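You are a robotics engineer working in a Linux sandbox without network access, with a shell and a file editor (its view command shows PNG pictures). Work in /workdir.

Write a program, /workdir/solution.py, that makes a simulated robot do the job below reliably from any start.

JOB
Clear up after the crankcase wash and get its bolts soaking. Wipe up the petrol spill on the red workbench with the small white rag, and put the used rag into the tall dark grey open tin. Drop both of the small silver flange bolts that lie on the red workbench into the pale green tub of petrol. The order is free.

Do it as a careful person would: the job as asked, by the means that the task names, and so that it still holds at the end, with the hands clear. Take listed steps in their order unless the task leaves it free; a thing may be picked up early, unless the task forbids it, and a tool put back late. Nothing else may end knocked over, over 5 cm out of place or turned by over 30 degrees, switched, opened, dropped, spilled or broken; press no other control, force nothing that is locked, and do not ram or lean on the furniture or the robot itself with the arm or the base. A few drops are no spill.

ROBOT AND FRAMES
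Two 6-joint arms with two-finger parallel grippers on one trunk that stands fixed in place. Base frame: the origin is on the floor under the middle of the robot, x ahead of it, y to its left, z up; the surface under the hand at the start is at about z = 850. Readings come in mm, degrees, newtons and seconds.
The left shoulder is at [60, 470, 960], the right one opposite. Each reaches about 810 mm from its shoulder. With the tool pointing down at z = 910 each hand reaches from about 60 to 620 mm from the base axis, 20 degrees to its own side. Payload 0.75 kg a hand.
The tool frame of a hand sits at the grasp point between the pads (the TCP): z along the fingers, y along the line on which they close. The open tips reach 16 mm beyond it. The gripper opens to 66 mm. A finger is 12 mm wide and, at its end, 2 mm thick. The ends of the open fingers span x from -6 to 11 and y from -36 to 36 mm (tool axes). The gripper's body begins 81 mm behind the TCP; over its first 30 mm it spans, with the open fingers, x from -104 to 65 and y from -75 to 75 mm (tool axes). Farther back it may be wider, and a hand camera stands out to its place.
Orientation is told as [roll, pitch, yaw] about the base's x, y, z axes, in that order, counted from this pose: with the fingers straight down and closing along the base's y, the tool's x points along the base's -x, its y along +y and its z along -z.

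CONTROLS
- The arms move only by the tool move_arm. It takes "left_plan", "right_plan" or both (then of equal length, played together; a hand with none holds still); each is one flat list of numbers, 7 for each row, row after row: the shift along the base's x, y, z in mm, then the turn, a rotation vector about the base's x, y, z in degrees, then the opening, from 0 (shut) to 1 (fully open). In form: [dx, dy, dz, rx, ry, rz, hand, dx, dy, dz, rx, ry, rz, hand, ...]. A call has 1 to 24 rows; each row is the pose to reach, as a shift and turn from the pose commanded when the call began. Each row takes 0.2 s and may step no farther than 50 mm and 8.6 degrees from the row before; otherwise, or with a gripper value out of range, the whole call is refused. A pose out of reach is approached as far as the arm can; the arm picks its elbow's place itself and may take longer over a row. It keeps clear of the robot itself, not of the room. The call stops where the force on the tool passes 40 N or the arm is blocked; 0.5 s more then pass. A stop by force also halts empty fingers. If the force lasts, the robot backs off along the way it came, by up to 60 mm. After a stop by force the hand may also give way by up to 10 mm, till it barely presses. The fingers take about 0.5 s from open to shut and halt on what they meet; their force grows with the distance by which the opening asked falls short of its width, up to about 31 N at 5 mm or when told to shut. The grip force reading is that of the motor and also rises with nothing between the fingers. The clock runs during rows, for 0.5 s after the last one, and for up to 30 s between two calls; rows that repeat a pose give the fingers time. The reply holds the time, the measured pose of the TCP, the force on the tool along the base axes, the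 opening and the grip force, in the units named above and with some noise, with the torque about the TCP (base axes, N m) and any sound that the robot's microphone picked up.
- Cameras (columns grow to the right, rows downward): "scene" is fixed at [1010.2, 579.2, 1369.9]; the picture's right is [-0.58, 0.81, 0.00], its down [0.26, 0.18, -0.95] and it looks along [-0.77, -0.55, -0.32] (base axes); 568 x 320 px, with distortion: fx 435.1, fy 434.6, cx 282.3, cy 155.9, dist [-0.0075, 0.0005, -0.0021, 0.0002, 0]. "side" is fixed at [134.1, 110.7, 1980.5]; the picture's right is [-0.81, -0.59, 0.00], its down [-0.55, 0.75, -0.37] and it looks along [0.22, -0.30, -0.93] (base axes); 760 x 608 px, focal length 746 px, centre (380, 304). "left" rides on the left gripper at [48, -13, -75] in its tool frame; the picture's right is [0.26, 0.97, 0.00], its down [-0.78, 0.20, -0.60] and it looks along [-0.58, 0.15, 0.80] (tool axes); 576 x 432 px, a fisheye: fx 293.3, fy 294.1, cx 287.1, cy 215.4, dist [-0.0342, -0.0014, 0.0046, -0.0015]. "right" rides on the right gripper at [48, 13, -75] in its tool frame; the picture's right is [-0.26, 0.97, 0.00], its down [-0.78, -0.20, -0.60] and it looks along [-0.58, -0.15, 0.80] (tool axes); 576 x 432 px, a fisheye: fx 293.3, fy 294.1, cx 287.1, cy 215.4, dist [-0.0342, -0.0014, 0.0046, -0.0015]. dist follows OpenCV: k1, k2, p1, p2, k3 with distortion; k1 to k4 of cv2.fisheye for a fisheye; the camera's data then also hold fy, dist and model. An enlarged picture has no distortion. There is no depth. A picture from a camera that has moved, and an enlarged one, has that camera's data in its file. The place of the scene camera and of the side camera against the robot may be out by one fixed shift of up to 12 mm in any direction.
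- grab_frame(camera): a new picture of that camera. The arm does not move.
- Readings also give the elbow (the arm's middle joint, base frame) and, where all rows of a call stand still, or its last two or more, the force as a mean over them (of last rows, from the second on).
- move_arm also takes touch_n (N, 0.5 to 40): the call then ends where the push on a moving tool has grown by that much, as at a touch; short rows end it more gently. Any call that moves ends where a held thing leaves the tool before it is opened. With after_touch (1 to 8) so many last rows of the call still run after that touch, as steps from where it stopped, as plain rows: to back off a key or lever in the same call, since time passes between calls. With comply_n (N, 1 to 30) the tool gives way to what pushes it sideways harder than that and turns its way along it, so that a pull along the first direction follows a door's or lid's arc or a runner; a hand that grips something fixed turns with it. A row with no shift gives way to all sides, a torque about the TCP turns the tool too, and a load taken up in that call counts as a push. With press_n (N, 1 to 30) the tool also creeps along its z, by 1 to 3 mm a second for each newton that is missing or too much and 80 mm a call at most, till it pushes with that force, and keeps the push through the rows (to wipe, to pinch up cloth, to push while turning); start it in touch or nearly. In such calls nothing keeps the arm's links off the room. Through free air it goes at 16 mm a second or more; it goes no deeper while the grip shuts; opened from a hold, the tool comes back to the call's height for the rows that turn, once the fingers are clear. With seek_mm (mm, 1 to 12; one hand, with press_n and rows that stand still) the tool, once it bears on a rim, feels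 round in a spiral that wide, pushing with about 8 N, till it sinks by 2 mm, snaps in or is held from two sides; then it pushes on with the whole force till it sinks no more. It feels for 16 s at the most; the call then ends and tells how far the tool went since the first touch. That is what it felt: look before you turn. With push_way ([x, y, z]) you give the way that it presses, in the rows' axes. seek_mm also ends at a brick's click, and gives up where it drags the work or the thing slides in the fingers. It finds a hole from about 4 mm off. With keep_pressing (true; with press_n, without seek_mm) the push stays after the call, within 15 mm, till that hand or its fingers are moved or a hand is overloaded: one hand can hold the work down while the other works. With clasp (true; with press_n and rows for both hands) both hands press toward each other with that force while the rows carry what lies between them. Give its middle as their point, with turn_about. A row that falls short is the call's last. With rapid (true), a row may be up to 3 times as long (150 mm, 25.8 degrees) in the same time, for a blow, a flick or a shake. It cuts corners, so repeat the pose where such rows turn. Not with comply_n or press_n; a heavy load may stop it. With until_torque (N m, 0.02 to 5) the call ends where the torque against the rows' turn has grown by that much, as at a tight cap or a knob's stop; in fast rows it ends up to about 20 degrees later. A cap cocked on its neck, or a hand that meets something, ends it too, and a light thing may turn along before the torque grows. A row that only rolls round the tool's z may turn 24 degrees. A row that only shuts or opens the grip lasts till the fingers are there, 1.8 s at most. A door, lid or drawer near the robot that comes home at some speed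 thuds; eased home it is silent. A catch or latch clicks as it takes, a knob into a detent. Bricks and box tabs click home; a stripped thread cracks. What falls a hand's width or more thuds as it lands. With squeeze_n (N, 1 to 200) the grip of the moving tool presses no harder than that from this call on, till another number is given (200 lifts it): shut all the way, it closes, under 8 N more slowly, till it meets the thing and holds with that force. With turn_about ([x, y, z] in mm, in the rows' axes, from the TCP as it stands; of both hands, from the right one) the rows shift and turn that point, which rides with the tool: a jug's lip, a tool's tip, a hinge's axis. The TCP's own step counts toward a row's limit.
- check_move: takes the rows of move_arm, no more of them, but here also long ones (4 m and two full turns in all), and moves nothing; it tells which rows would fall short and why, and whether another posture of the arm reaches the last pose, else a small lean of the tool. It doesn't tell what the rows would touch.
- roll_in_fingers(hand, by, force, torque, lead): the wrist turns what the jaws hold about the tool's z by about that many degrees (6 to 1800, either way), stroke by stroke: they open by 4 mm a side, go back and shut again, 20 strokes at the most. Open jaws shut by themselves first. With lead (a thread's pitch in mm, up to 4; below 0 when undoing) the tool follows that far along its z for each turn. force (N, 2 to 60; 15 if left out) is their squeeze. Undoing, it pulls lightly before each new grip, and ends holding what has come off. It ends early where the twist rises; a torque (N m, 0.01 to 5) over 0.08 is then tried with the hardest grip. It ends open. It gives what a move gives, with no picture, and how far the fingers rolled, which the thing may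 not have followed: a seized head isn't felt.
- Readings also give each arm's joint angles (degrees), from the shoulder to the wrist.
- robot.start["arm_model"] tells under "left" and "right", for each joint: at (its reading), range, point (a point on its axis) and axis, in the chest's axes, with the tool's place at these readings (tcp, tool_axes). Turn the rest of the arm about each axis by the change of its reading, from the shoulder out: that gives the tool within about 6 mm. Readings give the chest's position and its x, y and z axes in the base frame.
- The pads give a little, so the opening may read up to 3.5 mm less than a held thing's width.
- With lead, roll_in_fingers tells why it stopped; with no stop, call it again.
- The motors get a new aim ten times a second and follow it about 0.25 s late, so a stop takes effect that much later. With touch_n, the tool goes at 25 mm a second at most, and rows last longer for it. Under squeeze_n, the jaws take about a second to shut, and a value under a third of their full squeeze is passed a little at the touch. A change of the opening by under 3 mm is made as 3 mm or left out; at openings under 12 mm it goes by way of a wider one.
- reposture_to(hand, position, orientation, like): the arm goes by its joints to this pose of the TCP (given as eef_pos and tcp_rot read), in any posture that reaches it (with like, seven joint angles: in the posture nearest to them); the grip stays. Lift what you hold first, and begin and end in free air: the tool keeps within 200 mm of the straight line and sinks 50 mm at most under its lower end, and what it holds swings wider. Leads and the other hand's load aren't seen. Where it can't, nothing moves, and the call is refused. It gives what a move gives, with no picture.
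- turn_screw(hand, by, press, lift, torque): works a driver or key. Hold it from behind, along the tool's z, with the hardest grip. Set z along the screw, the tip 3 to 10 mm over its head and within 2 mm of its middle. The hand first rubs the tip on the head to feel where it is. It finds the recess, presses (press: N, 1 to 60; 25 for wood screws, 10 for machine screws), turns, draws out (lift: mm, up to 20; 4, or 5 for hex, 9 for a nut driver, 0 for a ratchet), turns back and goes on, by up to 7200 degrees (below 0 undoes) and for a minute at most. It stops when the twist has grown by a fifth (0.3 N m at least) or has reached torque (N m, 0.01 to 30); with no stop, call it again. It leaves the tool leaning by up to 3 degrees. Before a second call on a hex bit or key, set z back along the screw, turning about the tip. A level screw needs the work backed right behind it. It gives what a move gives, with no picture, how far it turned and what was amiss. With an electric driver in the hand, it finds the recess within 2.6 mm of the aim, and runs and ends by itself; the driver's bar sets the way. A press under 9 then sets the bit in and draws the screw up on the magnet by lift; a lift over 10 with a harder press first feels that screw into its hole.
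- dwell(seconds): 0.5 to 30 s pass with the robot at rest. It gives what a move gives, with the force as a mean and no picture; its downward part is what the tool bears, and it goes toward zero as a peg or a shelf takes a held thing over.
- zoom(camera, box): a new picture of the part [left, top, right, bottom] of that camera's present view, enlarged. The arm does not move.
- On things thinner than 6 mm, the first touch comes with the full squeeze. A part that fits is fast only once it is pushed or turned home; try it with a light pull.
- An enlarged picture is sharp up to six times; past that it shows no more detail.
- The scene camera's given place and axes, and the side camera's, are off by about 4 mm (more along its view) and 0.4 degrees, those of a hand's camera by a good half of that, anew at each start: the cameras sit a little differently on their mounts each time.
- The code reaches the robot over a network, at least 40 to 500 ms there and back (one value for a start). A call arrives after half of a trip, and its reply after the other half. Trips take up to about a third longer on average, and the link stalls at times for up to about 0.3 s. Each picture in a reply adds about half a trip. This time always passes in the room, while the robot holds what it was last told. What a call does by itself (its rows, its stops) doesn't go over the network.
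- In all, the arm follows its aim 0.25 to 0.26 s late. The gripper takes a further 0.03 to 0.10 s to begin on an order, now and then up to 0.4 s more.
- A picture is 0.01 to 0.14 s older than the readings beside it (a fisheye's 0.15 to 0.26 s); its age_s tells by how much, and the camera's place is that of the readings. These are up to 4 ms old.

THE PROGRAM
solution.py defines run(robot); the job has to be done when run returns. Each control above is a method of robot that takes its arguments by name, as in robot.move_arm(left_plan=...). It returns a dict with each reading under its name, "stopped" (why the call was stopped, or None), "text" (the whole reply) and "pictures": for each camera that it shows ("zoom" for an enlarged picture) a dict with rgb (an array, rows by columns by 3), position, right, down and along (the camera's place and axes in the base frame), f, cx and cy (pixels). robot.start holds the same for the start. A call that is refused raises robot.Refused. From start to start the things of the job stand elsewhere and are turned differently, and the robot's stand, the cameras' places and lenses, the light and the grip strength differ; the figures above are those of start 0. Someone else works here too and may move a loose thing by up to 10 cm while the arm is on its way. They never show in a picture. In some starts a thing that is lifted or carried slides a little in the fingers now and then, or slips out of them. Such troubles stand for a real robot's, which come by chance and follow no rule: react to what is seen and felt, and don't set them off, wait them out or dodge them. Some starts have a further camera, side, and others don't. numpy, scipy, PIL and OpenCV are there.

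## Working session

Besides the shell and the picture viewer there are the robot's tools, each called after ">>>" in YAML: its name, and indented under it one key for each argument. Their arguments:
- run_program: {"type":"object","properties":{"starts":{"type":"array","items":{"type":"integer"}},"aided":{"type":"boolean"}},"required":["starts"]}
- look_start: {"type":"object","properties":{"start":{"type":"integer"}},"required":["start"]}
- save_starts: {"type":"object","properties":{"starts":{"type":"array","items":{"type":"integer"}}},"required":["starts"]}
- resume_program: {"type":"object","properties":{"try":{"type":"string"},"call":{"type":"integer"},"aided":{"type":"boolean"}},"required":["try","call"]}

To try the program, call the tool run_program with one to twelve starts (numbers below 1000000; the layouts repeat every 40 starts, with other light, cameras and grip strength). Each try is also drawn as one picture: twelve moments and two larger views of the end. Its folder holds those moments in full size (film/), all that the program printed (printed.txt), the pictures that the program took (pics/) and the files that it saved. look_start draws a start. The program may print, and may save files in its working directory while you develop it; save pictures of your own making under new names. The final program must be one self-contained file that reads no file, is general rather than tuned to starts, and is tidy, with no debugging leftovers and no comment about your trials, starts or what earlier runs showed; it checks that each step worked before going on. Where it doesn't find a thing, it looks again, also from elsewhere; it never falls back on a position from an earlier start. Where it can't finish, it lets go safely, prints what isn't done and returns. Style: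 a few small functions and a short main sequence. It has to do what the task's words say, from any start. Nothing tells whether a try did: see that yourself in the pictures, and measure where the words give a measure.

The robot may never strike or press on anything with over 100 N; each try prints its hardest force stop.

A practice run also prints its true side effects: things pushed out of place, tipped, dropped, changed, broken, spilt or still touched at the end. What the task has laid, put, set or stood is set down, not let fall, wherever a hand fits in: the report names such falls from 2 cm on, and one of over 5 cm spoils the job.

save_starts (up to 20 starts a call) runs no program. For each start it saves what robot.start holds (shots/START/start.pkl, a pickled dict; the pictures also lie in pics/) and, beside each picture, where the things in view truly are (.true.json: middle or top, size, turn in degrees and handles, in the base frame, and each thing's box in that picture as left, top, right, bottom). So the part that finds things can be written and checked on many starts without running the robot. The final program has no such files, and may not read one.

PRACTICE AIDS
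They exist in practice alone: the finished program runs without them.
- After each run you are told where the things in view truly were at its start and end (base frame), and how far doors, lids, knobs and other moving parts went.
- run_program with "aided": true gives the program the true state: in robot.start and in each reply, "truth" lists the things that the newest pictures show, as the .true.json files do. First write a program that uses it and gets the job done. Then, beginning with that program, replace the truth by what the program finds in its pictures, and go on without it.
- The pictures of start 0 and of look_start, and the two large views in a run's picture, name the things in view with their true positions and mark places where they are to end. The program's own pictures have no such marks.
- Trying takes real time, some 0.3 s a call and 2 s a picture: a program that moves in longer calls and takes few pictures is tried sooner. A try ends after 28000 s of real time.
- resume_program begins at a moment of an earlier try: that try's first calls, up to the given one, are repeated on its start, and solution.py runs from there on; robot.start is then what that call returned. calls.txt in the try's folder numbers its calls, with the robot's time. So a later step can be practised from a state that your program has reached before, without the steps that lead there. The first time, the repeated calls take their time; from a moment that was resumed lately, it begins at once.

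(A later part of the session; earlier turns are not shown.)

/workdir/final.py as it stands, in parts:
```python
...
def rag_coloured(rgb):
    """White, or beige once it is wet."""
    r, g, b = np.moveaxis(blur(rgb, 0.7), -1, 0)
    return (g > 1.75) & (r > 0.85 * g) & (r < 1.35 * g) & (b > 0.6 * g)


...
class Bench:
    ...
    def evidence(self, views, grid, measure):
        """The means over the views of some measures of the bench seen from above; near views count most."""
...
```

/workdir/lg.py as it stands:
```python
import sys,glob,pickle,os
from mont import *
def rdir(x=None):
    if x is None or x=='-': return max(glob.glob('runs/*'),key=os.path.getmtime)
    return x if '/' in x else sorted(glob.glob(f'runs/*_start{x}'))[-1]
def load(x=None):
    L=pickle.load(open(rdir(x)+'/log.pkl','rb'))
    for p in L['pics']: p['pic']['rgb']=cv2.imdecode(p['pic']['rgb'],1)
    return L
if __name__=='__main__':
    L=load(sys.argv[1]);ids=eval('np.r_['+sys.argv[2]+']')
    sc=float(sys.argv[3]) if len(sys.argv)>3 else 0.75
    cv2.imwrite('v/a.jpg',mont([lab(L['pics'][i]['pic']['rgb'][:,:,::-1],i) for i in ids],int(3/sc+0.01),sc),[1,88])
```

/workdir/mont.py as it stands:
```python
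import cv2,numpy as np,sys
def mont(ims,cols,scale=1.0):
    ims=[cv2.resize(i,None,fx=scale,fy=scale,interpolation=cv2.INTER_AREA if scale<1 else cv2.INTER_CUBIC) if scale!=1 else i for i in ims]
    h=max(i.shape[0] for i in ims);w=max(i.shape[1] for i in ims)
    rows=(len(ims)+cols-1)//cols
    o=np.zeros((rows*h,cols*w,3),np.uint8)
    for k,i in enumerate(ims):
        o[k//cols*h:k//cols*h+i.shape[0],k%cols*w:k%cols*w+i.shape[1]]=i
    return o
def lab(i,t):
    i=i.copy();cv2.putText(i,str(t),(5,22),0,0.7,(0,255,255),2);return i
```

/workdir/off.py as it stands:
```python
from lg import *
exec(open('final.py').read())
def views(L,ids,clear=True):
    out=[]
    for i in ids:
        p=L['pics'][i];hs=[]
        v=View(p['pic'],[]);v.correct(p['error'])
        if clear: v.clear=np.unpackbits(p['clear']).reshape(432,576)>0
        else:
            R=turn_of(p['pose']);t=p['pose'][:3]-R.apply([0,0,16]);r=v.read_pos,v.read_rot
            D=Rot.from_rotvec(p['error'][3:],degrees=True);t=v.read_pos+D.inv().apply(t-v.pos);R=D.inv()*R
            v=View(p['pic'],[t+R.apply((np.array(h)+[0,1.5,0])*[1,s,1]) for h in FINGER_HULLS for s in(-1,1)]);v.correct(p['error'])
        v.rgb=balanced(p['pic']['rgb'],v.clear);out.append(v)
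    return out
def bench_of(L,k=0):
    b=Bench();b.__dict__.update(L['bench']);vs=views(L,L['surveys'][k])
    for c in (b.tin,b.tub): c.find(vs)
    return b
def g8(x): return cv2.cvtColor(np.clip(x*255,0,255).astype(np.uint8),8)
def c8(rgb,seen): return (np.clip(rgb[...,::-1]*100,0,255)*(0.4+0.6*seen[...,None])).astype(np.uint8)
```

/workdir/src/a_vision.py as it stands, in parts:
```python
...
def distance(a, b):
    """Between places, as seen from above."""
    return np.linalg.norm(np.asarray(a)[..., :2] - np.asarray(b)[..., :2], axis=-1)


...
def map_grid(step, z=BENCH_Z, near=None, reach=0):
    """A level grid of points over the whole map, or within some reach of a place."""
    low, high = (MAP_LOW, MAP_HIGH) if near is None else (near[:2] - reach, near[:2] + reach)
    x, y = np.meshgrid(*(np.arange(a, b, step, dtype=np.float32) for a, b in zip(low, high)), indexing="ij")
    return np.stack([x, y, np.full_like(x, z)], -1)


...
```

>>> run_program:
  starts: [81,2,44,85,88,49,50,53,55,17,58,99]
  aided: true

```text
start 81: the program ran to its end; ended at 435 s after 242 calls; force stops 0; side effects: none; picture: runs/012_start81/film.png
truly, at the start (base frame, mm): white rag middle [640.0, -169.0, 850.0], its own corners [[701.0, -212.0, 851.0], [677.0, -132.0, 850.0], [598.0, -135.0, 850.0], [580.0, -190.0, 850.0]], 100% lying open; waste petrol tin middle [418.0, -453.0, 925.0], turned -172.0 degrees; short flange bolt middle [275.0, -12.0, 857.0], turned 127.0 degrees; pale green tub middle [425.0, 51.0, 893.0], turned 155.0 degrees; medium flange bolt middle [267.0, -67.0, 856.0], turned -150.0 degrees; lid middle [570.0, 420.0, 1065.0], turned 90.0 degrees; motor oil bottle middle [570.0, 420.0, 961.0], turned 90.0 degrees;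 air valve middle [512.0, -551.0, 976.0], turned to 0.0 degrees (shut 0.0, open 90.0); measuring jug middle [580.0, 260.0, 922.0], turned -70.0 degrees
truly, at the end (base frame, mm): white rag middle [422.0, -450.0, 862.0], its own corners [[409.0, -451.0, 857.0], [442.0, -443.0, 854.0], [403.0, -422.0, 857.0], [404.0, -464.0, 863.0]], 30% lying open; waste petrol tin middle [418.0, -453.0, 925.0], turned -172.0 degrees; short flange bolt middle [437.0, 77.0, 858.0], turned 155.0 degrees; pale green tub middle [425.0, 51.0, 893.0], turned 155.0 degrees; medium flange bolt middle [418.0, 33.0, 858.0], turned -60.0 degrees; lid middle [570.0, 420.0, 1065.0], turned 90.0 degrees; air valve middle [512.0, -551.0, 976.0], turned to 0.0 degrees (shut 0.0, open 90.0); motor oil bottle middle [570.0, 420.0, 961.0], turned 90.0 degrees; measuring jug middle [580.0, 260.0, 922.0], turned -70.0 degrees
truly, parts that move: air valve turns from 0 (shut) to 90 (open) degrees: 0 at the start, 0 to 0 on the way, 0 at the end; degreaser spray trigger turns from 0 (shut) to 20 (open) degrees: -0 at the start, -0 to -0 on the way, -0 at the end
Looking again: the rag slipped out of the fingers.
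All done.

start 2: the program ran to its end; ended at 716 s after 362 calls; force stops 0; side effects: none; picture: runs/012_start2/film.png
truly, at the start (base frame, mm): white rag middle [640.0, -119.0, 850.0], its own corners [[701.0, -163.0, 851.0], [677.0, -82.0, 850.0], [598.0, -85.0, 850.0], [579.0, -141.0, 850.0]], 100% lying open; waste petrol tin middle [465.0, -339.0, 925.0], turned -97.0 degrees; short flange bolt middle [300.0, -67.0, 857.0], turned 162.0 degrees; pale green tub middle [351.0, 136.0, 893.0], turned 111.0 degrees; medium flange bolt middle [350.0, -121.0, 856.0], turned 78.0 degrees; lid middle [570.0, 470.0, 1065.0], turned 90.0 degrees; motor oil bottle middle [570.0, 470.0, 961.0], turned 90.0 degrees; measuring jug middle [580.0, 310.0, 922.0], turned -70.0 degrees; air valve middle [512.0, -501.0, 976.0], turned to 0.0 degrees (shut 0.0, open 90.0)
truly, at the end (base frame, mm): white rag middle [445.0, -349.0, 862.0], its own corners [[467.0, -339.0, 854.0], [449.0, -324.0, 856.0], [413.0, -355.0, 854.0], [415.0, -369.0, 863.0]], 37% lying open; waste petrol tin middle [465.0, -339.0, 925.0], turned -97.0 degrees; short flange bolt middle [365.0, 122.0, 857.0], turned -73.0 degrees; pale green tub middle [351.0, 136.0, 893.0], turned 111.0 degrees; medium flange bolt middle [340.0, 136.0, 860.0], turned 77.0 degrees; lid middle [570.0, 470.0, 1065.0], turned 90.0 degrees; air valve middle [512.0, -501.0, 976.0], turned to 0.0 degrees (shut 0.0, open 90.0); motor oil bottle middle [570.0, 470.0, 961.0], turned 90.0 degrees; measuring jug middle [580.0, 310.0, 922.0], turned -70.0 degrees; degreaser spray trigger middle [570.0, 123.0, 1075.0], turned to -0.0 degrees (shut 0.0, open 20.0)
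truly, parts that move: air valve turns from 0 (shut) to 90 (open) degrees: 0 at the start, 0 to 0 on the way, 0 at the end; degreaser spray trigger turns from 0 (shut) to 20 (open) degrees: -0 at the start, -0 to -0 on the way, -0 at the end
Looking again: the rag slipped out of the fingers.
Looking again: the rag is no longer where it was.
Looking again: the fingers missed the rag.
All done.

start 44: the program ran to its end; ended at 405 s after 238 calls; force stops 0; side effects: none; picture: runs/012_start44/film.png
truly, at the start (base frame, mm): white rag middle [640.0, 181.0, 850.0], its own corners [[701.0, 137.0, 851.0], [677.0, 218.0, 850.0], [598.0, 215.0, 850.0], [579.0, 159.0, 850.0]], 100% lying open; waste petrol tin middle [368.0, -9.0, 925.0], turned -68.0 degrees; short flange bolt middle [475.0, 271.0, 857.0], turned -10.0 degrees; pale green tub middle [416.0, 452.0, 893.0], turned 94.0 degrees; medium flange bolt middle [280.0, 110.0, 856.0], turned -128.0 degrees; degreaser spray trigger middle [570.0, 423.0, 1075.0], turned to -0.0 degrees (shut 0.0, open 20.0); air valve middle [512.0, -201.0, 976.0], turned to 0.0 degrees (shut 0.0, open 90.0); degreaser spray middle [570.0, 460.0, 985.0], turned 90.0 degrees; chrome collar middle [560.0, 320.0, 860.0], turned 90.0 degrees
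truly, at the end (base frame, mm): white rag middle [365.0, -15.0, 860.0], its own corners [[364.0, -8.0, 854.0], [367.0, -32.0, 854.0], [398.0, -9.0, 856.0], [357.0, 17.0, 854.0]], 32% lying open; waste petrol tin middle [368.0, -9.0, 925.0], turned -68.0 degrees; short flange bolt middle [437.0, 441.0, 857.0], turned 15.0 degrees; pale green tub middle [416.0, 452.0, 893.0], turned 94.0 degrees; medium flange bolt middle [425.0, 470.0, 857.0], turned -21.0 degrees; degreaser spray trigger middle [570.0, 423.0, 1075.0], turned to -0.0 degrees (shut 0.0, open 20.0); degreaser spray middle [570.0, 460.0, 985.0], turned 90.0 degrees; air valve middle [512.0, -201.0, 976.0], turned to 0.0 degrees (shut 0.0, open 90.0); measuring jug middle [580.0, 610.0, 922.0], turned -70.0 degrees; chrome collar middle [560.0, 320.0, 860.0], turned 90.0 degrees
truly, parts that move: degreaser spray trigger turns from 0 (shut) to 20 (open) degrees: -0 at the start, -0 to -0 on the way, -0 at the end; air valve turns from 0 (shut) to 90 (open) degrees: 0 at the start, 0 to 0 on the way, 0 at the end
Looking again: the rag slipped out of the fingers.
All done.

start 85: the program ran to its end; ended at 316 s after 174 calls; force stops 0; side effects: none; picture: runs/012_start85/film.png
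truly, at the start (base frame, mm): white rag middle [640.0, 181.0, 850.0], its own corners [[701.0, 137.0, 851.0], [677.0, 218.0, 850.0], [598.0, 215.0, 850.0], [579.0, 159.0, 850.0]], 100% lying open; waste petrol tin middle [338.0, -29.0, 925.0], turned 159.0 degrees; short flange bolt middle [468.0, 247.0, 857.0], turned -14.0 degrees; pale green tub middle [398.0, 404.0, 893.0], turned 80.0 degrees; medium flange bolt middle [298.0, 206.0, 856.0], turned -175.0 degrees; degreaser spray trigger middle [570.0, 423.0, 1075.0], turned to -0.0 degrees (shut 0.0, open 20.0); air valve middle [512.0, -201.0, 976.0], turned to 0.0 degrees (shut 0.0, open 90.0); degreaser spray middle [570.0, 460.0, 985.0], turned 90.0 degrees; chrome collar middle [560.0, 320.0, 860.0], turned 90.0 degrees
truly, at the end (base frame, mm): white rag middle [326.0, -18.0, 861.0], its own corners [[343.0, -65.0, 854.0], [331.0, -1.0, 854.0], [317.0, 16.0, 854.0], [302.0, -10.0, 854.0]], 36% lying open; waste petrol tin middle [338.0, -29.0, 925.0], turned 159.0 degrees; short flange bolt middle [414.0, 380.0, 860.0], turned 24.0 degrees; pale green tub middle [398.0, 404.0, 893.0], turned 80.0 degrees; medium flange bolt middle [384.0, 408.0, 858.0], turned -173.0 degrees; degreaser spray trigger middle [570.0, 423.0, 1075.0], turned to -0.0 degrees (shut 0.0, open 20.0); degreaser spray middle [570.0, 460.0, 985.0], turned 90.0 degrees; air valve middle [512.0, -201.0, 976.0], turned to 0.0 degrees (shut 0.0, open 90.0); measuring jug middle [580.0, 610.0, 922.0], turned -70.0 degrees; lid middle [570.0, 770.0, 1065.0], turned 90.0 degrees; chrome collar middle [560.0, 320.0, 860.0], turned 90.0 degrees
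truly, parts that move: degreaser spray trigger turns from 0 (shut) to 20 (open) degrees: -0 at the start, -0 to -0 on the way, -0 at the end; air valve turns from 0 (shut) to 90 (open) degrees: 0 at the start, 0 to 0 on the way, 0 at the end
All done.

start 88: the program ran to its end; ended at 375 s after 183 calls; force stops 0; side effects: none; picture: runs/012_start88/film.png
truly, at the start (base frame, mm): white rag middle [640.0, 181.0, 850.0], its own corners [[701.0, 137.0, 851.0], [677.0, 218.0, 850.0], [598.0, 215.0, 850.0], [579.0, 159.0, 850.0]], 100% lying open; waste petrol tin middle [422.0, -91.0, 925.0], turned 37.0 degrees; short flange bolt middle [316.0, 388.0, 857.0], turned -10.0 degrees; pale green tub middle [445.0, 286.0, 893.0], turned -119.0 degrees; medium flange bolt middle [270.0, 93.0, 856.0], turned -45.0 degrees; degreaser spray trigger middle [570.0, 423.0, 1075.0], turned to -0.0 degrees (shut 0.0, open 20.0); air valve middle [512.0, -201.0, 976.0], turned to 0.0 degrees (shut 0.0, open 90.0); degreaser spray middle [570.0, 460.0, 985.0], turned 90.0 degrees; chrome collar middle [560.0, 320.0, 860.0], turned 90.0 degrees
truly, at the end (base frame, mm): white rag middle [423.0, -100.0, 858.0], its own corners [[426.0, -146.0, 854.0], [427.0, -97.0, 854.0], [400.0, -58.0, 855.0], [406.0, -89.0, 854.0]], 46% lying open; waste petrol tin middle [422.0, -91.0, 925.0], turned 37.0 degrees; short flange bolt middle [453.0, 266.0, 857.0], turned -6.0 degrees; pale green tub middle [445.0, 286.0, 893.0], turned -119.0 degrees; medium flange bolt middle [468.0, 297.0, 857.0], turned -54.0 degrees; degreaser spray trigger middle [570.0, 423.0, 1075.0], turned to -0.0 degrees (shut 0.0, open 20.0); degreaser spray middle [570.0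, 460.0, 985.0], turned 90.0 degrees; air valve middle [512.0, -201.0, 976.0], turned to 0.0 degrees (shut 0.0, open 90.0); measuring jug middle [580.0, 610.0, 922.0], turned -70.0 degrees; chrome collar middle [560.0, 320.0, 860.0], turned 90.0 degrees
truly, parts that move: degreaser spray trigger turns from 0 (shut) to 20 (open) degrees: -0 at the start, -0 to -0 on the way, -0 at the end; air valve turns from 0 (shut) to 90 (open) degrees: 0 at the start, 0 to 0 on the way, 0 at the end
All done.

start 49: the program ran to its end; ended at 710 s after 346 calls; force stops 0; side effects: none; picture: runs/012_start49/film.png
truly, at the start (base frame, mm): white rag middle [640.0, -119.0, 850.0], its own corners [[701.0, -162.0, 851.0], [677.0, -82.0, 850.0], [598.0, -85.0, 850.0], [580.0, -140.0, 850.0]], 100% lying open; waste petrol tin middle [422.0, -401.0, 925.0], turned 107.0 degrees; short flange bolt middle [354.0, 31.0, 857.0], turned -126.0 degrees; pale green tub middle [396.0, 140.0, 893.0], turned -164.0 degrees; medium flange bolt middle [302.0, -13.0, 856.0], turned -108.0 degrees; lid middle [570.0, 470.0, 1065.0], turned 90.0 degrees; motor oil bottle middle [570.0, 470.0, 961.0], turned 90.0 degrees; measuring jug middle [580.0, 310.0, 922.0], turned -70.0 degrees; air valve middle [512.0, -501.0, 976.0], turned to 0.0 degrees (shut 0.0, open 90.0)
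truly, at the end (base frame, mm): white rag middle [406.0, -402.0, 861.0], its own corners [[414.0, -422.0, 854.0], [439.0, -387.0, 855.0], [381.0, -375.0, 865.0], [367.0, -386.0, 875.0]], 44% lying open; waste petrol tin middle [422.0, -401.0, 925.0], turned 107.0 degrees; short flange bolt middle [389.0, 150.0, 860.0], turned -38.0 degrees; pale green tub middle [396.0, 140.0, 893.0], turned -164.0 degrees; medium flange bolt middle [393.0, 134.0, 858.0], turned 152.0 degrees; air valve middle [512.0, -501.0, 976.0], turned to 0.0 degrees (shut 0.0, open 90.0); lid middle [570.0, 470.0, 1065.0], turned 90.0 degrees; motor oil bottle middle [570.0, 470.0, 961.0], turned 90.0 degrees; measuring jug middle [580.0, 310.0, 922.0], turned -70.0 degrees; degreaser spray trigger middle [570.0, 124.0, 1075.0], turned to -0.0 degrees (shut 0.0, open 20.0)
truly, parts that move: air valve turns from 0 (shut) to 90 (open) degrees: 0 at the start, 0 to 0 on the way, 0 at the end; degreaser spray trigger turns from 0 (shut) to 20 (open) degrees: -0 at the start, -0 to -0 on the way, -0 at the end
Looking again: the bolt slipped out of the fingers.
Looking again: the tub is no longer where it was.
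Looking again: a bolt was not seen.
All done.

start 50: the program ran to its end; ended at 717 s after 420 calls; force stops 0; side effects: none; picture: runs/012_start50/film.png
truly, at the start (base frame, mm): white rag middle [640.0, -119.0, 850.0], its own corners [[701.0, -162.0, 851.0], [677.0, -82.0, 850.0], [598.0, -85.0, 850.0], [580.0, -140.0, 850.0]], 100% lying open; waste petrol tin middle [399.0, -334.0, 925.0], turned -124.0 degrees; short flange bolt middle [429.0, -11.0, 857.0], turned 155.0 degrees; pale green tub middle [358.0, 154.0, 893.0], turned 2.0 degrees; medium flange bolt middle [314.0, -208.0, 856.0], turned 18.0 degrees; lid middle [570.0, 470.0, 1065.0], turned 90.0 degrees; motor oil bottle middle [570.0, 470.0, 961.0], turned 90.0 degrees; measuring jug middle [580.0, 310.0, 922.0], turned -70.0 degrees; air valve middle [512.0, -501.0, 976.0], turned to 0.0 degrees (shut 0.0, open 90.0)
truly, at the end (base frame, mm): white rag middle [382.0, -347.0, 860.0], its own corners [[415.0, -369.0, 856.0], [397.0, -312.0, 854.0], [344.0, -336.0, 855.0], [357.0, -370.0, 879.0]], 52% lying open; waste petrol tin middle [399.0, -334.0, 925.0], turned -124.0 degrees; short flange bolt middle [335.0, 146.0, 860.0], turned -88.0 degrees; pale green tub middle [358.0, 154.0, 893.0], turned 2.0 degrees; medium flange bolt middle [370.0, 166.0, 857.0], turned -18.0 degrees; air valve middle [512.0, -501.0, 976.0], turned to 0.0 degrees (shut 0.0, open 90.0); lid middle [570.0, 470.0, 1065.0], turned 90.0 degrees; motor oil bottle middle [570.0, 470.0, 961.0], turned 90.0 degrees; measuring jug middle [580.0, 310.0, 922.0], turned -70.0 degrees; degreaser spray trigger middle [570.0, 124.0, 1075.0], turned to -0.0 degrees (shut 0.0, open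 20.0)
truly, parts that move: air valve turns from 0 (shut) to 90 (open) degrees: 0 at the start, 0 to 0 on the way, 0 at the end; degreaser spray trigger turns from 0 (shut) to 20 (open) degrees: -0 at the start, -0 to -0 on the way, -0 at the end
Looking again: the bolt is no longer where it was.
Looking again: the tub is out of this arm's reach.
Looking again: the rag is no longer where it was.
Looking again: the tin is no longer where it was.
All done.

start 53: the program ran to its end; ended at 329 s after 189 calls; force stops 0; side effects: none; picture: runs/012_start53/film.png
truly, at the start (base frame, mm): white rag middle [640.0, -119.0, 850.0], its own corners [[701.0, -162.0, 851.0], [677.0, -82.0, 850.0], [598.0, -85.0, 850.0], [580.0, -140.0, 850.0]], 100% lying open; waste petrol tin middle [420.0, -396.0, 925.0], turned 94.0 degrees; short flange bolt middle [272.0, -40.0, 857.0], turned -115.0 degrees; pale green tub middle [344.0, 70.0, 893.0], turned 143.0 degrees; medium flange bolt middle [310.0, -188.0, 856.0], turned 141.0 degrees; lid middle [570.0, 470.0, 1065.0], turned 90.0 degrees; motor oil bottle middle [570.0, 470.0, 961.0], turned 90.0 degrees; air valve middle [512.0, -501.0, 976.0], turned to 0.0 degrees (shut 0.0, open 90.0); measuring jug middle [580.0, 310.0, 922.0], turned -70.0 degrees
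truly, at the end (base frame, mm): white rag middle [404.0, -396.0, 861.0], its own corners [[410.0, -401.0, 854.0], [423.0, -378.0, 855.0], [379.0, -383.0, 854.0], [363.0, -389.0, 863.0]], 41% lying open; waste petrol tin middle [420.0, -396.0, 925.0], turned 94.0 degrees; short flange bolt middle [348.0, 44.0, 857.0], turned -3.0 degrees; pale green tub middle [344.0, 70.0, 893.0], turned 143.0 degrees; medium flange bolt middle [329.0, 68.0, 857.0], turned -110.0 degrees; air valve middle [512.0, -501.0, 976.0], turned to 0.0 degrees (shut 0.0, open 90.0); lid middle [570.0, 470.0, 1065.0], turned 90.0 degrees; motor oil bottle middle [570.0, 470.0, 961.0], turned 90.0 degrees; measuring jug middle [580.0, 310.0, 922.0], turned -70.0 degrees; degreaser spray trigger middle [570.0, 124.0, 1075.0], turned to -0.0 degrees (shut 0.0, open 20.0)
truly, parts that move: air valve turns from 0 (shut) to 90 (open) degrees: 0 at the start, 0 to 0 on the way, 0 at the end; degreaser spray trigger turns from 0 (shut) to 20 (open) degrees: -0 at the start, -0 to -0 on the way, -0 at the end
All done.

start 55: the program ran to its end; ended at 1962 s after 1221 calls; force stops 0; side effects: none; picture: runs/012_start55/film.png
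truly, at the start (base frame, mm): white rag middle [640.0, -119.0, 850.0], its own corners [[701.0, -163.0, 851.0], [677.0, -82.0, 850.0], [598.0, -85.0, 850.0], [579.0, -141.0, 850.0]], 100% lying open; waste petrol tin middle [462.0, -441.0, 925.0], turned -1.0 degrees; short flange bolt middle [283.0, 28.0, 857.0], turned 176.0 degrees; pale green tub middle [398.0, 115.0, 893.0], turned 179.0 degrees; medium flange bolt middle [294.0, -148.0, 856.0], turned 77.0 degrees; lid middle [570.0, 470.0, 1065.0], turned 90.0 degrees; motor oil bottle middle [570.0, 470.0, 961.0], turned 90.0 degrees; air valve middle [512.0, -501.0, 976.0], turned to 0.0 degrees (shut 0.0, open 90.0); measuring jug middle [580.0, 310.0, 922.0], turned -70.0 degrees
truly, at the end (base frame, mm): white rag middle [374.0, -183.0, 857.0], its own corners [[400.0, -187.0, 851.0], [404.0, -160.0, 851.0], [351.0, -172.0, 850.0], [324.0, -194.0, 854.0]], 44% lying open; waste petrol tin middle [462.0, -441.0, 925.0], turned -1.0 degrees; short flange bolt middle [387.0, 130.0, 860.0], turned 120.0 degrees; pale green tub middle [398.0, 116.0, 893.0], turned 179.0 degrees; medium flange bolt middle [402.0, 135.0, 857.0], turned 137.0 degrees; air valve middle [512.0, -501.0, 976.0], turned to 0.0 degrees (shut 0.0, open 90.0); lid middle [570.0, 470.0, 1065.0], turned 90.0 degrees; motor oil bottle middle [570.0, 470.0, 961.0], turned 90.0 degrees; measuring jug middle [580.0, 310.0, 922.0], turned -70.0 degrees
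truly, parts that move: air valve turns from 0 (shut) to 90 (open) degrees: 0 at the start, 0 to 0 on the way, 0 at the end; degreaser spray trigger turns from 0 (shut) to 20 (open) degrees: -0 at the start, -0 to -0 on the way, -0 at the end
Looking again: the rag slipped out of the fingers.
Looking again: the rag was not seen.
Looking again: the rag was not seen.
Looking again: the rag was not seen.
Looking again: the rag was not seen.
Looking again: the rag was not seen.
Looking again: the rag was not seen.
Looking again: the rag was not seen.
Looking again: the rag was not seen.
Looking again: the rag was not seen.
Looking again: the rag was not seen.
Looking again: the rag was not seen.
Looking again: the rag was not seen.
Looking again: the rag was not seen.
Looking again: the rag was not seen.
Looking again: the rag was not seen.
Looking again: the rag was not seen.
Looking again: the rag was not seen.
Looking again: the rag was not seen.
Looking again: the rag was not seen.
Looking again: the rag was not seen.
Looking again: the rag was not seen.
Looking again: the rag was not seen.
Looking again: the rag was not seen.
Not done: the spill is not wiped up; the rag is not in the tin.

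start 17: the program ran to its end; ended at 528 s after 325 calls; force stops 0; side effects: none; picture: runs/012_start17/film.png
truly, at the start (base frame, mm): white rag middle [640.0, 181.0, 850.0], its own corners [[701.0, 137.0, 851.0], [677.0, 218.0, 850.0], [598.0, 215.0, 850.0], [579.0, 159.0, 850.0]], 100% lying open; waste petrol tin middle [407.0, -47.0, 925.0], turned -155.0 degrees; short flange bolt middle [338.0, 360.0, 857.0], turned -178.0 degrees; pale green tub middle [324.0, 281.0, 893.0], turned -177.0 degrees; medium flange bolt middle [302.0, 193.0, 856.0], turned 128.0 degrees; degreaser spray trigger middle [570.0, 423.0, 1075.0], turned to -0.0 degrees (shut 0.0, open 20.0); air valve middle [512.0, -201.0, 976.0], turned to 0.0 degrees (shut 0.0, open 90.0); degreaser spray middle [570.0, 460.0, 985.0], turned 90.0 degrees; chrome collar middle [560.0, 320.0, 860.0], turned 90.0 degrees
truly, at the end (base frame, mm): white rag middle [410.0, -25.0, 858.0], its own corners [[381.0, -74.0, 854.0], [438.0, -32.0, 854.0], [428.0, 8.0, 866.0], [408.0, 9.0, 854.0]], 57% lying open; waste petrol tin middle [406.0, -45.0, 925.0], turned -156.0 degrees; short flange bolt middle [351.0, 261.0, 872.0], turned 44.0 degrees; pale green tub middle [324.0, 281.0, 893.0], turned -177.0 degrees; medium flange bolt middle [323.0, 283.0, 860.0], turned 141.0 degrees; degreaser spray trigger middle [570.0, 423.0, 1075.0], turned to -0.0 degrees (shut 0.0, open 20.0); degreaser spray middle [570.0, 460.0, 985.0], turned 90.0 degrees; air valve middle [512.0, -201.0, 976.0], turned to 0.0 degrees (shut 0.0, open 90.0); measuring jug middle [580.0, 610.0, 922.0], turned -70.0 degrees; chrome collar middle [560.0, 320.0, 860.0], turned 90.0 degrees
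truly, parts that move: degreaser spray trigger turns from 0 (shut) to 20 (open) degrees: -0 at the start, -0 to -0 on the way, -0 at the end; air valve turns from 0 (shut) to 90 (open) degrees: 0 at the start, 0 to 0 on the way, 0 at the end
Looking again: no hand gets at the thing.
Looking again: no hand gets at the thing.
Looking again: no hand gets at the thing.
All done.

start 58: the program ran to its end; ended at 407 s after 236 calls; force stops 0; side effects: none; picture: runs/012_start58/film.png
truly, at the start (base frame, mm): white rag middle [640.0, 181.0, 850.0], its own corners [[701.0, 137.0, 851.0], [677.0, 218.0, 850.0], [598.0, 215.0, 850.0], [579.0, 159.0, 850.0]], 100% lying open; waste petrol tin middle [454.0, -45.0, 925.0], turned -108.0 degrees; short flange bolt middle [321.0, 176.0, 857.0], turned 33.0 degrees; pale green tub middle [347.0, 380.0, 893.0], turned 147.0 degrees; medium flange bolt middle [406.0, 84.0, 856.0], turned 176.0 degrees; degreaser spray trigger middle [570.0, 423.0, 1075.0], turned to -0.0 degrees (shut 0.0, open 20.0); air valve middle [512.0, -201.0, 976.0], turned to 0.0 degrees (shut 0.0, open 90.0)
truly, at the end (base frame, mm): white rag middle [450.0, -41.0, 858.0], its own corners [[464.0, -93.0, 854.0], [451.0, -39.0, 856.0], [444.0, 7.0, 856.0], [424.0, -24.0, 854.0]], 44% lying open; waste petrol tin middle [454.0, -45.0, 925.0], turned -108.0 degrees; short flange bolt middle [360.0, 392.0, 857.0], turned -33.0 degrees; pale green tub middle [347.0, 380.0, 893.0], turned 147.0 degrees; medium flange bolt middle [344.0, 360.0, 858.0], turned -47.0 degrees; degreaser spray trigger middle [570.0, 423.0, 1075.0], turned to -0.0 degrees (shut 0.0, open 20.0); degreaser spray middle [570.0, 460.0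, 985.0], turned 90.0 degrees; air valve middle [512.0, -201.0, 976.0], turned to 0.0 degrees (shut 0.0, open 90.0); measuring jug middle [580.0, 610.0, 922.0], turned -70.0 degrees; chrome collar middle [560.0, 320.0, 860.0], turned 90.0 degrees
truly, parts that move: degreaser spray trigger turns from 0 (shut) to 20 (open) degrees: -0 at the start, -0 to -0 on the way, -0 at the end; air valve turns from 0 (shut) to 90 (open) degrees: 0 at the start, 0 to 0 on the way, 0 at the end
Looking again: the bolt slipped out of the fingers.
All done.

start 99: the program ran to its end; ended at 529 s after 259 calls; force stops 0; side effects: none; picture: runs/012_start99/film.png
truly, at the start (base frame, mm): white rag middle [590.0, -119.0, 850.0], its own corners [[651.0, -163.0, 851.0], [627.0, -82.0, 850.0], [548.0, -85.0, 850.0], [529.0, -141.0, 850.0]], 100% lying open; waste petrol tin middle [413.0, -365.0, 925.0], turned 92.0 degrees; short flange bolt middle [208.0, 33.0, 857.0], turned -148.0 degrees; pale green tub middle [316.0, 123.0, 893.0], turned -30.0 degrees; medium flange bolt middle [268.0, -236.0, 856.0], turned 42.0 degrees; lid middle [520.0, 470.0, 1065.0], turned 90.0 degrees; motor oil bottle middle [520.0, 470.0, 961.0], turned 90.0 degrees; air valve middle [462.0, -501.0, 976.0], turned to 0.0 degrees (shut 0.0, open 90.0); measuring jug middle [530.0, 310.0, 922.0], turned -70.0 degrees; degreaser spray middle [520.0, 160.0, 985.0], turned 90.0 degrees
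truly, at the end (base frame, mm): white rag middle [403.0, -372.0, 859.0], its own corners [[431.0, -377.0, 854.0], [440.0, -342.0, 856.0], [366.0, -350.0, 854.0], [362.0, -391.0, 858.0]], 61% lying open; waste petrol tin middle [413.0, -365.0, 925.0], turned 92.0 degrees; short flange bolt middle [324.0, 104.0, 860.0], turned -58.0 degrees; pale green tub middle [316.0, 123.0, 893.0], turned -30.0 degrees; medium flange bolt middle [306.0, 117.0, 860.0], turned 44.0 degrees; lid middle [520.0, 470.0, 1065.0], turned 90.0 degrees; air valve middle [462.0, -501.0, 976.0], turned to 0.0 degrees (shut 0.0, open 90.0); motor oil bottle middle [520.0, 470.0, 961.0], turned 90.0 degrees; measuring jug middle [530.0, 310.0, 922.0], turned -70.0 degrees; degreaser spray trigger middle [520.0, 123.0, 1075.0], turned to -0.0 degrees (shut 0.0, open 20.0); degreaser spray middle [520.0, 160.0, 985.0], turned 90.0 degrees
truly, parts that move: air valve turns from 0 (shut) to 90 (open) degrees: 0 at the start, 0 to 0 on the way, 0 at the end; degreaser spray trigger turns from 0 (shut) to 20 (open) degrees: -0 at the start, -0 to -0 on the way, -0 at the end
Looking again: the rag slipped out of the fingers.
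All done.
```

```bash
cd /workdir; grep -v -E "^[0-9]+ t|look|like|find t" runs/012_start17/log.txt | grep -v "TRUTH moved white" | cut -c1-200; grep -A14 -E "END rub" runs/012_start17/log.txt | tail -16 | cut -c1-170;  grep -B12 -E "END deliver" runs/012_start17/log.txt | tail -13 | cut -c1-170; echo; grep -v -E "^[0-9]+ t|look|like|find t" runs/012_start2/log.txt | cut -c1-200 | tail -n +12 | head -40
```

```text
   bolts [([298.8, 192.1], 128, 0.54), ([335.0, 356.3], -180, 0.51)]
   SURVEY [0, 1, 2, 3, 4, 5, 6, 7, 8, 9, 10, 11] tin [401. -46.] tub [320. 278.] rag ([635, 174], 7928) spill ([433, 152], 6592) front 234.0
== END survey 
   bolts [([299.4, 191.3], 128, 0.55)]
   bolts [([299.0, 191.4], 129, 0.55)]
== END pinch 
== END take_bolt 
      TRUTH moved medium flange bolt [324, 277, 923] [323, 283, 860]
== END deliver 
== END take_bolt no hand gets at the thing
   bolts [([335.0, 356.0], -180, 0.52)]
   SURVEY [15, 16, 17, 18, 19, 20, 21, 22, 23, 24, 25, 26] tin [401. -46.] tub [320. 278.] rag ([634, 175], 9240) spill ([433, 152], 6592) front 234.0
== END survey 
== END take_bolt no hand gets at the thing
   bolts [([335.5, 356.3], -179, 0.48)]
   SURVEY [27, 28, 29, 30, 31, 32, 33, 34, 35, 36, 37, 38] tin [401. -46.] tub [321.5 278. ] rag ([635, 175], 9296) spill ([433, 152], 6592) front 234.0
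== END survey 
== END take_bolt no hand gets at the thing
   bolts [([335.5, 356.2], -179, 0.49)]
   SURVEY [39, 40, 41, 42, 43, 44, 45, 46, 47, 48, 49, 50] tin [401. -46.] tub [320. 278.] rag ([634, 175], 9268) spill ([433, 152], 6592) front 234.0
== END survey 
   bolts [([334.5, 356.5], -178, 0.55)]
   bolts [([335.0, 356.6], -178, 0.54)]
== END pinch 
== END take_bolt 
== END deliver 
== END pinch 
== END take_rag 
== END rub 
== END rub 
   wet 0 1.0 
== END deliver 
   bolts []
   SURVEY [60, 61, 62, 63, 64, 65, 66, 67, 68, 69, 70, 71] tin [399.5 -44.5] tub [321.5 278. ] rag None spill ([433, 152], 6592) front 234.0
== END survey 
real 1390 cpu 84
261 t432/1168 l 1 at [381, 209, 927, 13, -8, 0] err [-3, 12, -23, 2, -3, 0] F [-1, 0, -9] w 2.4 12.0  
== END rub 
262 t433/1175 l 1 at [384, 206, 976, 12, -8, -1] err [4, -2, 1, 0, 0, 0] F [-2, 1, -10] w 2.4 12.3  
263 t437/1199 l 2 at [296, 134, 981, 3, 0, -89] err [2, -1, 6, 3, 0, 1] F [12, -16, 4] w 2.4 12.7  
264 t438/1205 l 1 at [293, 134, 976, 0, 0, -90] err [0, 0, 1, 0, 0, 0] F [11, -17, 3] w 2.4 11.8  
   look 58 True [2.2, 1.6, 2.0, 1.2, 2.6, 0.0] true [295.6, 134.2, 978.3, 0.3, -0.5, -90.1]
   wet 0 1.0 
266 t441/1221 l 1 at [293, 135, 1133, -1, 1, -90] err [-2, 1, 11, -1, 1, 0] F [-11, 17, -15] w 2.4 11.7  
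267 t443/1236 l 2 at [406, -45, 1116, 0, 47, -89] err [5, 1, -6, 0, -1, 1] F [-19, 21, -14] w 2.4 11.6  
268 t444/1243 l 1 at [405, -51, 1072, 1, 47, -89] err [4, -5, -20, 1, -1, 1] F [20, -20, 8] w 2.4 12.8  
   look 59 True [-3.7, 0.9, -2.8, 0.7, 1.1, -1.1] true [400.2, -53.5, 1068.1, 1.0, 47.3, -91.3]
   like tin 0.39
   find tin True [399.5 -46. ]
270 t446/1253 l 1 at [397, -52, 1096, 1, 48, -91] err [-3, 2, 4, 0, 0, 0] F [-8, 9, -11] w 2.4 12.3  
271 t447/1260 l 2 at [399, -49, 1087, 0, 48, -90] err [0, -3, -5, 0, 0, 0] F [20, -22, 9] w 2.4 12.2  
272 t448/1265 l 1 at [401, -47, 1092, 0, 48, -90] err [1, -1, 0, 0, 0, 0] F [16, -18, 5] w 2.4 11.9  
266 t441/1221 l 1 at [293, 135, 1133, -1, 1, -90] err [-2, 1, 11, -1, 1, 0] F [-11, 17, -15] w 2.4 11.7  
267 t443/1236 l 2 at [406, -45, 1116, 0, 47, -89] err [5, 1, -6, 0, -1, 1] F [-19, 21, -14] w 2.4 11.6  
268 t444/1243 l 1 at [405, -51, 1072, 1, 47, -89] err [4, -5, -20, 1, -1, 1] F [20, -20, 8] w 2.4 12.8  
   look 59 True [-3.7, 0.9, -2.8, 0.7, 1.1, -1.1] true [400.2, -53.5, 1068.1, 1.0, 47.3, -91.3]
   like tin 0.39
   find tin True [399.5 -46. ]
270 t446/1253 l 1 at [397, -52, 1096, 1, 48, -91] err [-3, 2, 4, 0, 0, 0] F [-8, 9, -11] w 2.4 12.3  
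271 t447/1260 l 2 at [399, -49, 1087, 0, 48, -90] err [0, -3, -5, 0, 0, 0] F [20, -22, 9] w 2.4 12.2  
272 t448/1265 l 1 at [401, -47, 1092, 0, 48, -90] err [1, -1, 0, 0, 0, 0] F [16, -18, 5] w 2.4 11.9  
273 t451/1281 l 3 at [395, -37, 991, -1, 26, -91] err [-5, 9, 21, -1, 2, -1] F [-18, 24, -10] w 2.4 11.5  
274 t453/1286 l 1 at [395, -38, 992, -1, 26, -91] err [0, -1, 1, 0, 0, 0] F [-14, 16, -5] w 26.4 0.1  
275 t456/1291 l 3 at [402, -52, 1064, 1, 46, -89] err [2, -6, -28, 1, -2, 1] F [0, -1, -9] w 26.4 0.0  
== END deliver 

== END pinch 
== END take_bolt 
      TRUTH moved short flange bolt [351, 136, 933] [365, 122, 857]
      TRUTH moved medium flange bolt [348, 130, 860] [340, 136, 860]
== END deliver 
== END pinch 
   HOOK B slip
      TRUTH moved white rag [636, -125, 872] [640, -123, 852]
== END take_rag 
== END rub the rag slipped out of the fingers
   bolts []
   SURVEY [20, 21, 22, 23, 24, 25, 26, 27, 28, 29, 30, 31] tin [ 474.5 -346. ] tub [354.5 137. ] rag ([651, -126], 9104) spill ([444, -150], 7096) front 240.0
== END survey 
== END take_rag the rag is no longer where it was
   bolts []
   SURVEY [33, 34, 35, 36, 37, 38, 39, 40, 41, 42, 43, 44] tin [ 476. -346.] tub [354.5 137. ] rag ([651, -126], 9132) spill ([444, -150], 7096) front 240.0
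== END survey 
      TRUTH moved white rag [642, -122, 851] [632, -109, 853]
== END pinch the fingers missed the rag
== END take_rag the fingers missed the rag
   bolts [([582.3, -146.9], 109, 0.31)]
   SURVEY [47, 48, 49, 50, 51, 52, 53, 54, 55, 56, 57, 58] tin [ 474.5 -346. ] tub [354.5 137. ] rag ([639, -114], 9516) spill ([444, -150], 7096) front 240.0
== END survey 
== END pinch 
== END take_rag 
== END rub 
== END rub 
   wet 873 1.0 [480, -138]
== END rub 
   wet 0 1.0 
== END deliver 
   bolts []
   SURVEY [67, 68, 69, 70, 71, 72, 73, 74, 75, 76, 77, 78] tin [ 476.  -347.5] tub [354.5 137. ] rag None spill ([444, -150], 7096) front 240.0
== END survey 
real 1982 cpu 85
```

```bash
cd /workdir && cat > t16.py <<'E'
from off import *
ims=[]
for s,k in (('55',1),('81',1),('44',1),('99',1),('2',1),('2',2),('2',3)):
    L=load(s);b=bench_of(L,k);vs=views(L,L['surveys'][k])
    T=[t for i in L['surveys'][k] for t in L['pics'][i]['truth'] if 'rag' in t['name']];c=np.array(T[0]['centre'])
    grid=map_grid(0.8,near=c,reach=100)
    e=np.moveaxis(b.evidence(vs,grid,lambda rgb,seen:np.moveaxis(rgb,-1,0)),0,-1)
    pale=b.evidence(vs,grid,lambda rgb,seen:[rag_coloured(rgb)])[0]
    print(s,c,np.percentile(e[distance(grid,c)<14],[10,50,90],axis=0).round(2).tolist())
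    ims.append(np.vstack([c8(e*.8,np.ones(e.shape[:2])),g8(pale)]))
cv2.imwrite('v/a.jpg',np.hstack(ims),[1,90])
E
python3 t16.py
```

```text
55 [ 374. -183.  857.] [[1.59, 1.46, 1.36], [1.93, 1.79, 1.7], [2.28, 2.21, 2.13]]
81 [ 464. -237.  856.] [[2.02, 1.89, 1.79], [2.35, 2.23, 2.14], [2.58, 2.48, 2.57]]
44 [298. 148. 854.] [[1.89, 1.77, 1.66], [2.3, 2.16, 2.04], [2.5, 2.36, 2.23]]
99 [ 301. -147.  853.] [[1.79, 1.66, 1.55], [2.05, 1.91, 1.79], [2.51, 2.36, 2.23]]
2 [ 640. -123.  852.] [[3.13, 3.16, 3.16], [3.13, 3.17, 3.17], [3.14, 3.18, 3.18]]
2 [ 640. -123.  852.] [[3.05, 3.08, 3.08], [3.06, 3.09, 3.09], [3.07, 3.1, 3.1]]
2 [ 625. -112.  851.] [[3.04, 3.06, 3.06], [3.05, 3.07, 3.07], [3.06, 3.09, 3.08]]
```

View /workdir/v/a.jpg

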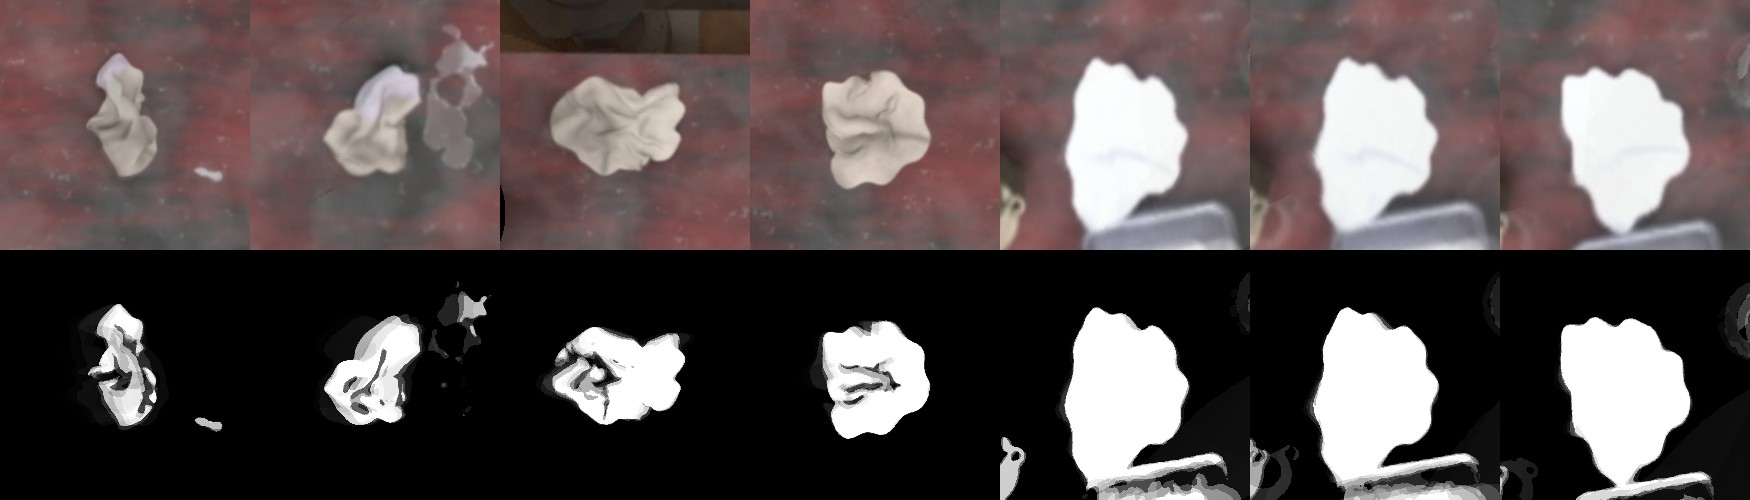

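```bash
cd /workdir && python3 - <<'E'
from lg import *
import glob
for d in sorted(glob.glob('runs/01[12]*')):
    L=pickle.load(open(d+'/log.pkl','rb'));last={}
    for i,p in enumerate(L['pics']):
        for t in p['truth'] or []:
            if 'rag' in t['name'] or 'bolt' in t['name']: continue
            c=np.r_[t['centre'],t.get('yaw',0)]
            if t['name'] in last and np.abs(c-last[t['name']][1]).max()>0.6: print(d,t['name'],last[t['name']],i,c)
            last[t['name']]=i,c
E
grep -A22 "SURVEY \[20" runs/012_start2/log.txt | cut -c1-150 | head -12; grep -A22 "SURVEY \[33" runs/012_start2/log.txt | cut -c1-150 | head -18;  grep -A18 "SURVEY \[47" runs/012_start2/log.txt | cut -c1-150; python3 lg.py 2 18,19,32,45,46,59,60,61 0.75
```

```text
runs/011_start5 waste petrol tin (23, array([338., -29., 925., 159.])) 24 [338. -29. 925. 158.]
runs/012_start17 waste petrol tin (59, array([ 407.,  -47.,  925., -155.])) 60 [ 406.  -45.  925. -156.]
runs/012_start55 pale green tub (17, array([398., 115., 893., 179.])) 18 [398. 116. 893. 179.]
   SURVEY [20, 21, 22, 23, 24, 25, 26, 27, 28, 29, 30, 31] tin [ 474.5 -346. ] tub [354.5 137. ] rag ([651, -126], 9104) spill ([444, -150], 7096) fro
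== END survey 
151 t299/567 r 2 at [564, -176, 1137, -30, -18, 30] err [-3, -1, -4, 0, 0, 0] F [-25, -15, -17] w 65.9 0.0  
152 t302/571 r 1 at [646, -126, 947, -30, -17, 30] err [-5, 0, -3, 0, 0, 0] F [-28, -16, -4] w 65.9 0.1  
   look 32 False [4.7, -7.9, 1.5, -3.3, -3.5, -1.6] true [646.1, -126.0, 947.0, -30.1, -17.3, 29.9]
== END take_rag the rag is no longer where it was
154 t305/577 r 1 at [576, -169, 1118, -28, -17, 30] err [11, 4, -22, 2, 1, 0] F [-1, -2, -10] w 65.9 0.0  
155 t309/583 r 2 at [299, -472, 1169, -3, 0, 0] err [-1, -2, 29, -3, 0, 0] F [11, 1, 8] w 65.9 0.1  
156 t310/584 r 1 at [298, -471, 1141, 0, 0, 0] err [-2, -1, 1, 0, 0, 0] F [11, -1, 9] w 65.9 0.0  
157 t312/587 r 2 at [270, -377, 1141, 9, -1, -12] err [-5, -2, 0, -1, 1, 0] F [-9, -3, -9] w 65.9 0.1  
158 t314/589 r 1 at [276, -374, 1108, 10, -2, -12] err [1, 1, 4, 0, 0, 0] F [1, 1, 9] w 65.9 0.0  
   look 33 True [3.8, -1.2, -3.5, -2.6, -3.7, -2.4] true [276.7, -367.9, 1102.7, 9.4, -3.2, -12.8]
   SURVEY [33, 34, 35, 36, 37, 38, 39, 40, 41, 42, 43, 44] tin [ 476. -346.] tub [354.5 137. ] rag ([651, -126], 9132) spill ([444, -150], 7096) front
== END survey 
202 t394/738 r 2 at [564, -176, 1137, -30, -18, 30] err [-4, -1, -3, 0, 0, 0] F [-23, -14, -18] w 65.9 0.1  
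203 t396/742 r 1 at [649, -126, 946, -30, -17, 30] err [-3, 0, -4, 1, 1, 0] F [-28, -17, -6] w 65.9 0.1  
   look 45 False [4.3, -4.3, -0.9, -3.1, -3.9, -1.7] true [648.7, -125.7, 946.4, -29.7, -17.0, 29.5]
205 t399/747 r 1 at [653, -124, 902, -31, -18, 30] err [1, 2, 7, -1, 0, 0] F [6, 4, 6] w 65.9 0.1  
   look 46 False [4.5, -4.4, -0.9, -3.1, -3.9, -1.7] true [652.7, -124.3, 902.0, -31.0, -17.8, 30.3]
207 t401/754 r 1 at [652, -126, 857, -31, -18, 30] err [0, 0, 1, 0, -1, 0] F [2, 3, 6] w 40.2 0.1  
208 t404/764 r 1 at [653, -125, 857, -31, -18, 31] err [2, 1, 0, -1, 0, 0] F [2, 2, 11] w 39.8 0.1 P 
      TRUTH moved white rag [642, -122, 851] [632, -109, 853]
209 t406/778 r 1 at [655, -126, 856, -32, -19, 30] err [2, -1, -1, 0, 0, 0] F [-4, -3, 11] w 0.0 26.0 P 
210 t408/785 r 1 at [647, -131, 877, -27, -16, 30] err [-8, -5, -53, 4, 2, 0] F [-3, -3, -9] w 0.0 25.9  
== END pinch the fingers missed the rag
== END take_rag the fingers missed the rag
211 t410/787 r 1 at [648, -130, 882, -28, -16, 30] err [1, 1, 4, 0, 0, 0] F [18, 10, -4] w 28.1 0.1  
212 t413/792 r 1 at [566, -176, 1163, -29, -17, 30] err [8, 6, 23, -1, -1, 0] F [0, -2, 1] w 28.1 0.1  
213 t417/797 r 2 at [303, -471, 1153, -1, 0, 0] err [3, -1, 13, -1, 0, 0] F [13, 2, 10] w 28.1 0.1  
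214 t418/799 r 1 at [298, -472, 1140, 0, 0, 0] err [-2, -2, 0, 0, 0, 0] F [13, -2, 11] w 28.1 0.0  
   SURVEY [47, 48, 49, 50, 51, 52, 53, 54, 55, 56, 57, 58] tin [ 474.5 -346. ] tub [354.5 137. ] rag ([639, -114], 9516) spill ([444, -150], 7096) fro
== END survey 
259 t503/958 r 2 at [557, -165, 1136, -31, -18, 30] err [-3, -2, -4, 0, 0, 0] F [-23, -15, -16] w 65.9 0.1  
260 t506/962 r 1 at [633, -114, 947, -30, -17, 30] err [-5, 0, -3, 0, 0, 0] F [-26, -16, -4] w 65.9 0.1  
   look 59 True [0.8, 10.7, -1.3, 0.2, -3.3, -1.0] true [628.7, -93.7, 946.4, -29.6, -20.8, 29.7]
262 t508/967 r 2 at [640, -112, 948, -30, -18, 30] err [1, 2, 1, 0, 0, 0] F [-29, -17, -7] w 65.9 0.0  
263 t510/970 r 1 at [639, -114, 901, -31, -18, 30] err [1, 0, 6, -1, 0, 0] F [4, 2, 7] w 65.9 0.1  
   look 60 True [2.6, 9.1, -0.8, 0.5, -3.0, -0.2] true [640.2, -114.6, 901.1, -30.3, -18.6, 30.6]
265 t512/978 r 1 at [640, -116, 857, -30, -17, 30] err [1, -2, 1, 0, 0, 0] F [6, 3, 8] w 40.2 0.1  
266 t514/992 r 1 at [642, -114, 856, -31, -18, 30] err [3, 2, -1, -1, -1, 0] F [4, 2, 9] w 40.2 0.1 P 
267 t521/1043 r 1 at [642, -113, 856, -32, -18, 30] err [0, 2, 0, 0, 0, 0] F [9, 6, 12] w 2.7 7.4 P 
268 t523/1057 r 1 at [634, -118, 881, -28, -16, 30] err [-8, -6, -49, 4, 3, 0] F [-2, -2, -10] w 2.7 6.6  
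== END pinch 
== END take_rag 
269 t525/1069 r 1 at [637, -117, 922, -28, -16, 30] err [3, 2, 2, 0, 0, 0] F [2, 2, -8] w 2.7 7.3  
270 t528/1087 r 2 at [417, -213, 943, -14, 20, 31] err [5, 2, 23, -2, -1, 1] F [14, 14, -1] w 2.7 7.1  
271 t529/1096 r 1 at [411, -216, 933, -13, 20, 30] err [-1, -1, 13, -1, 0, 0] F [4, 4, 6] w 2.7 7.5  
   look 61 True [2.5, 3.2, -3.5, 0.8, -4.4, 0.7] true [414.2, -220.2, 930.9, -14.7, 19.9, 30.4]
273 t532/1120 r 1 at [411, -215, 858, -13, 20, 30] err [-1, 0, 2, -1, -1, 0] F [-1, -2, 4] w 2.7 7.5  
```

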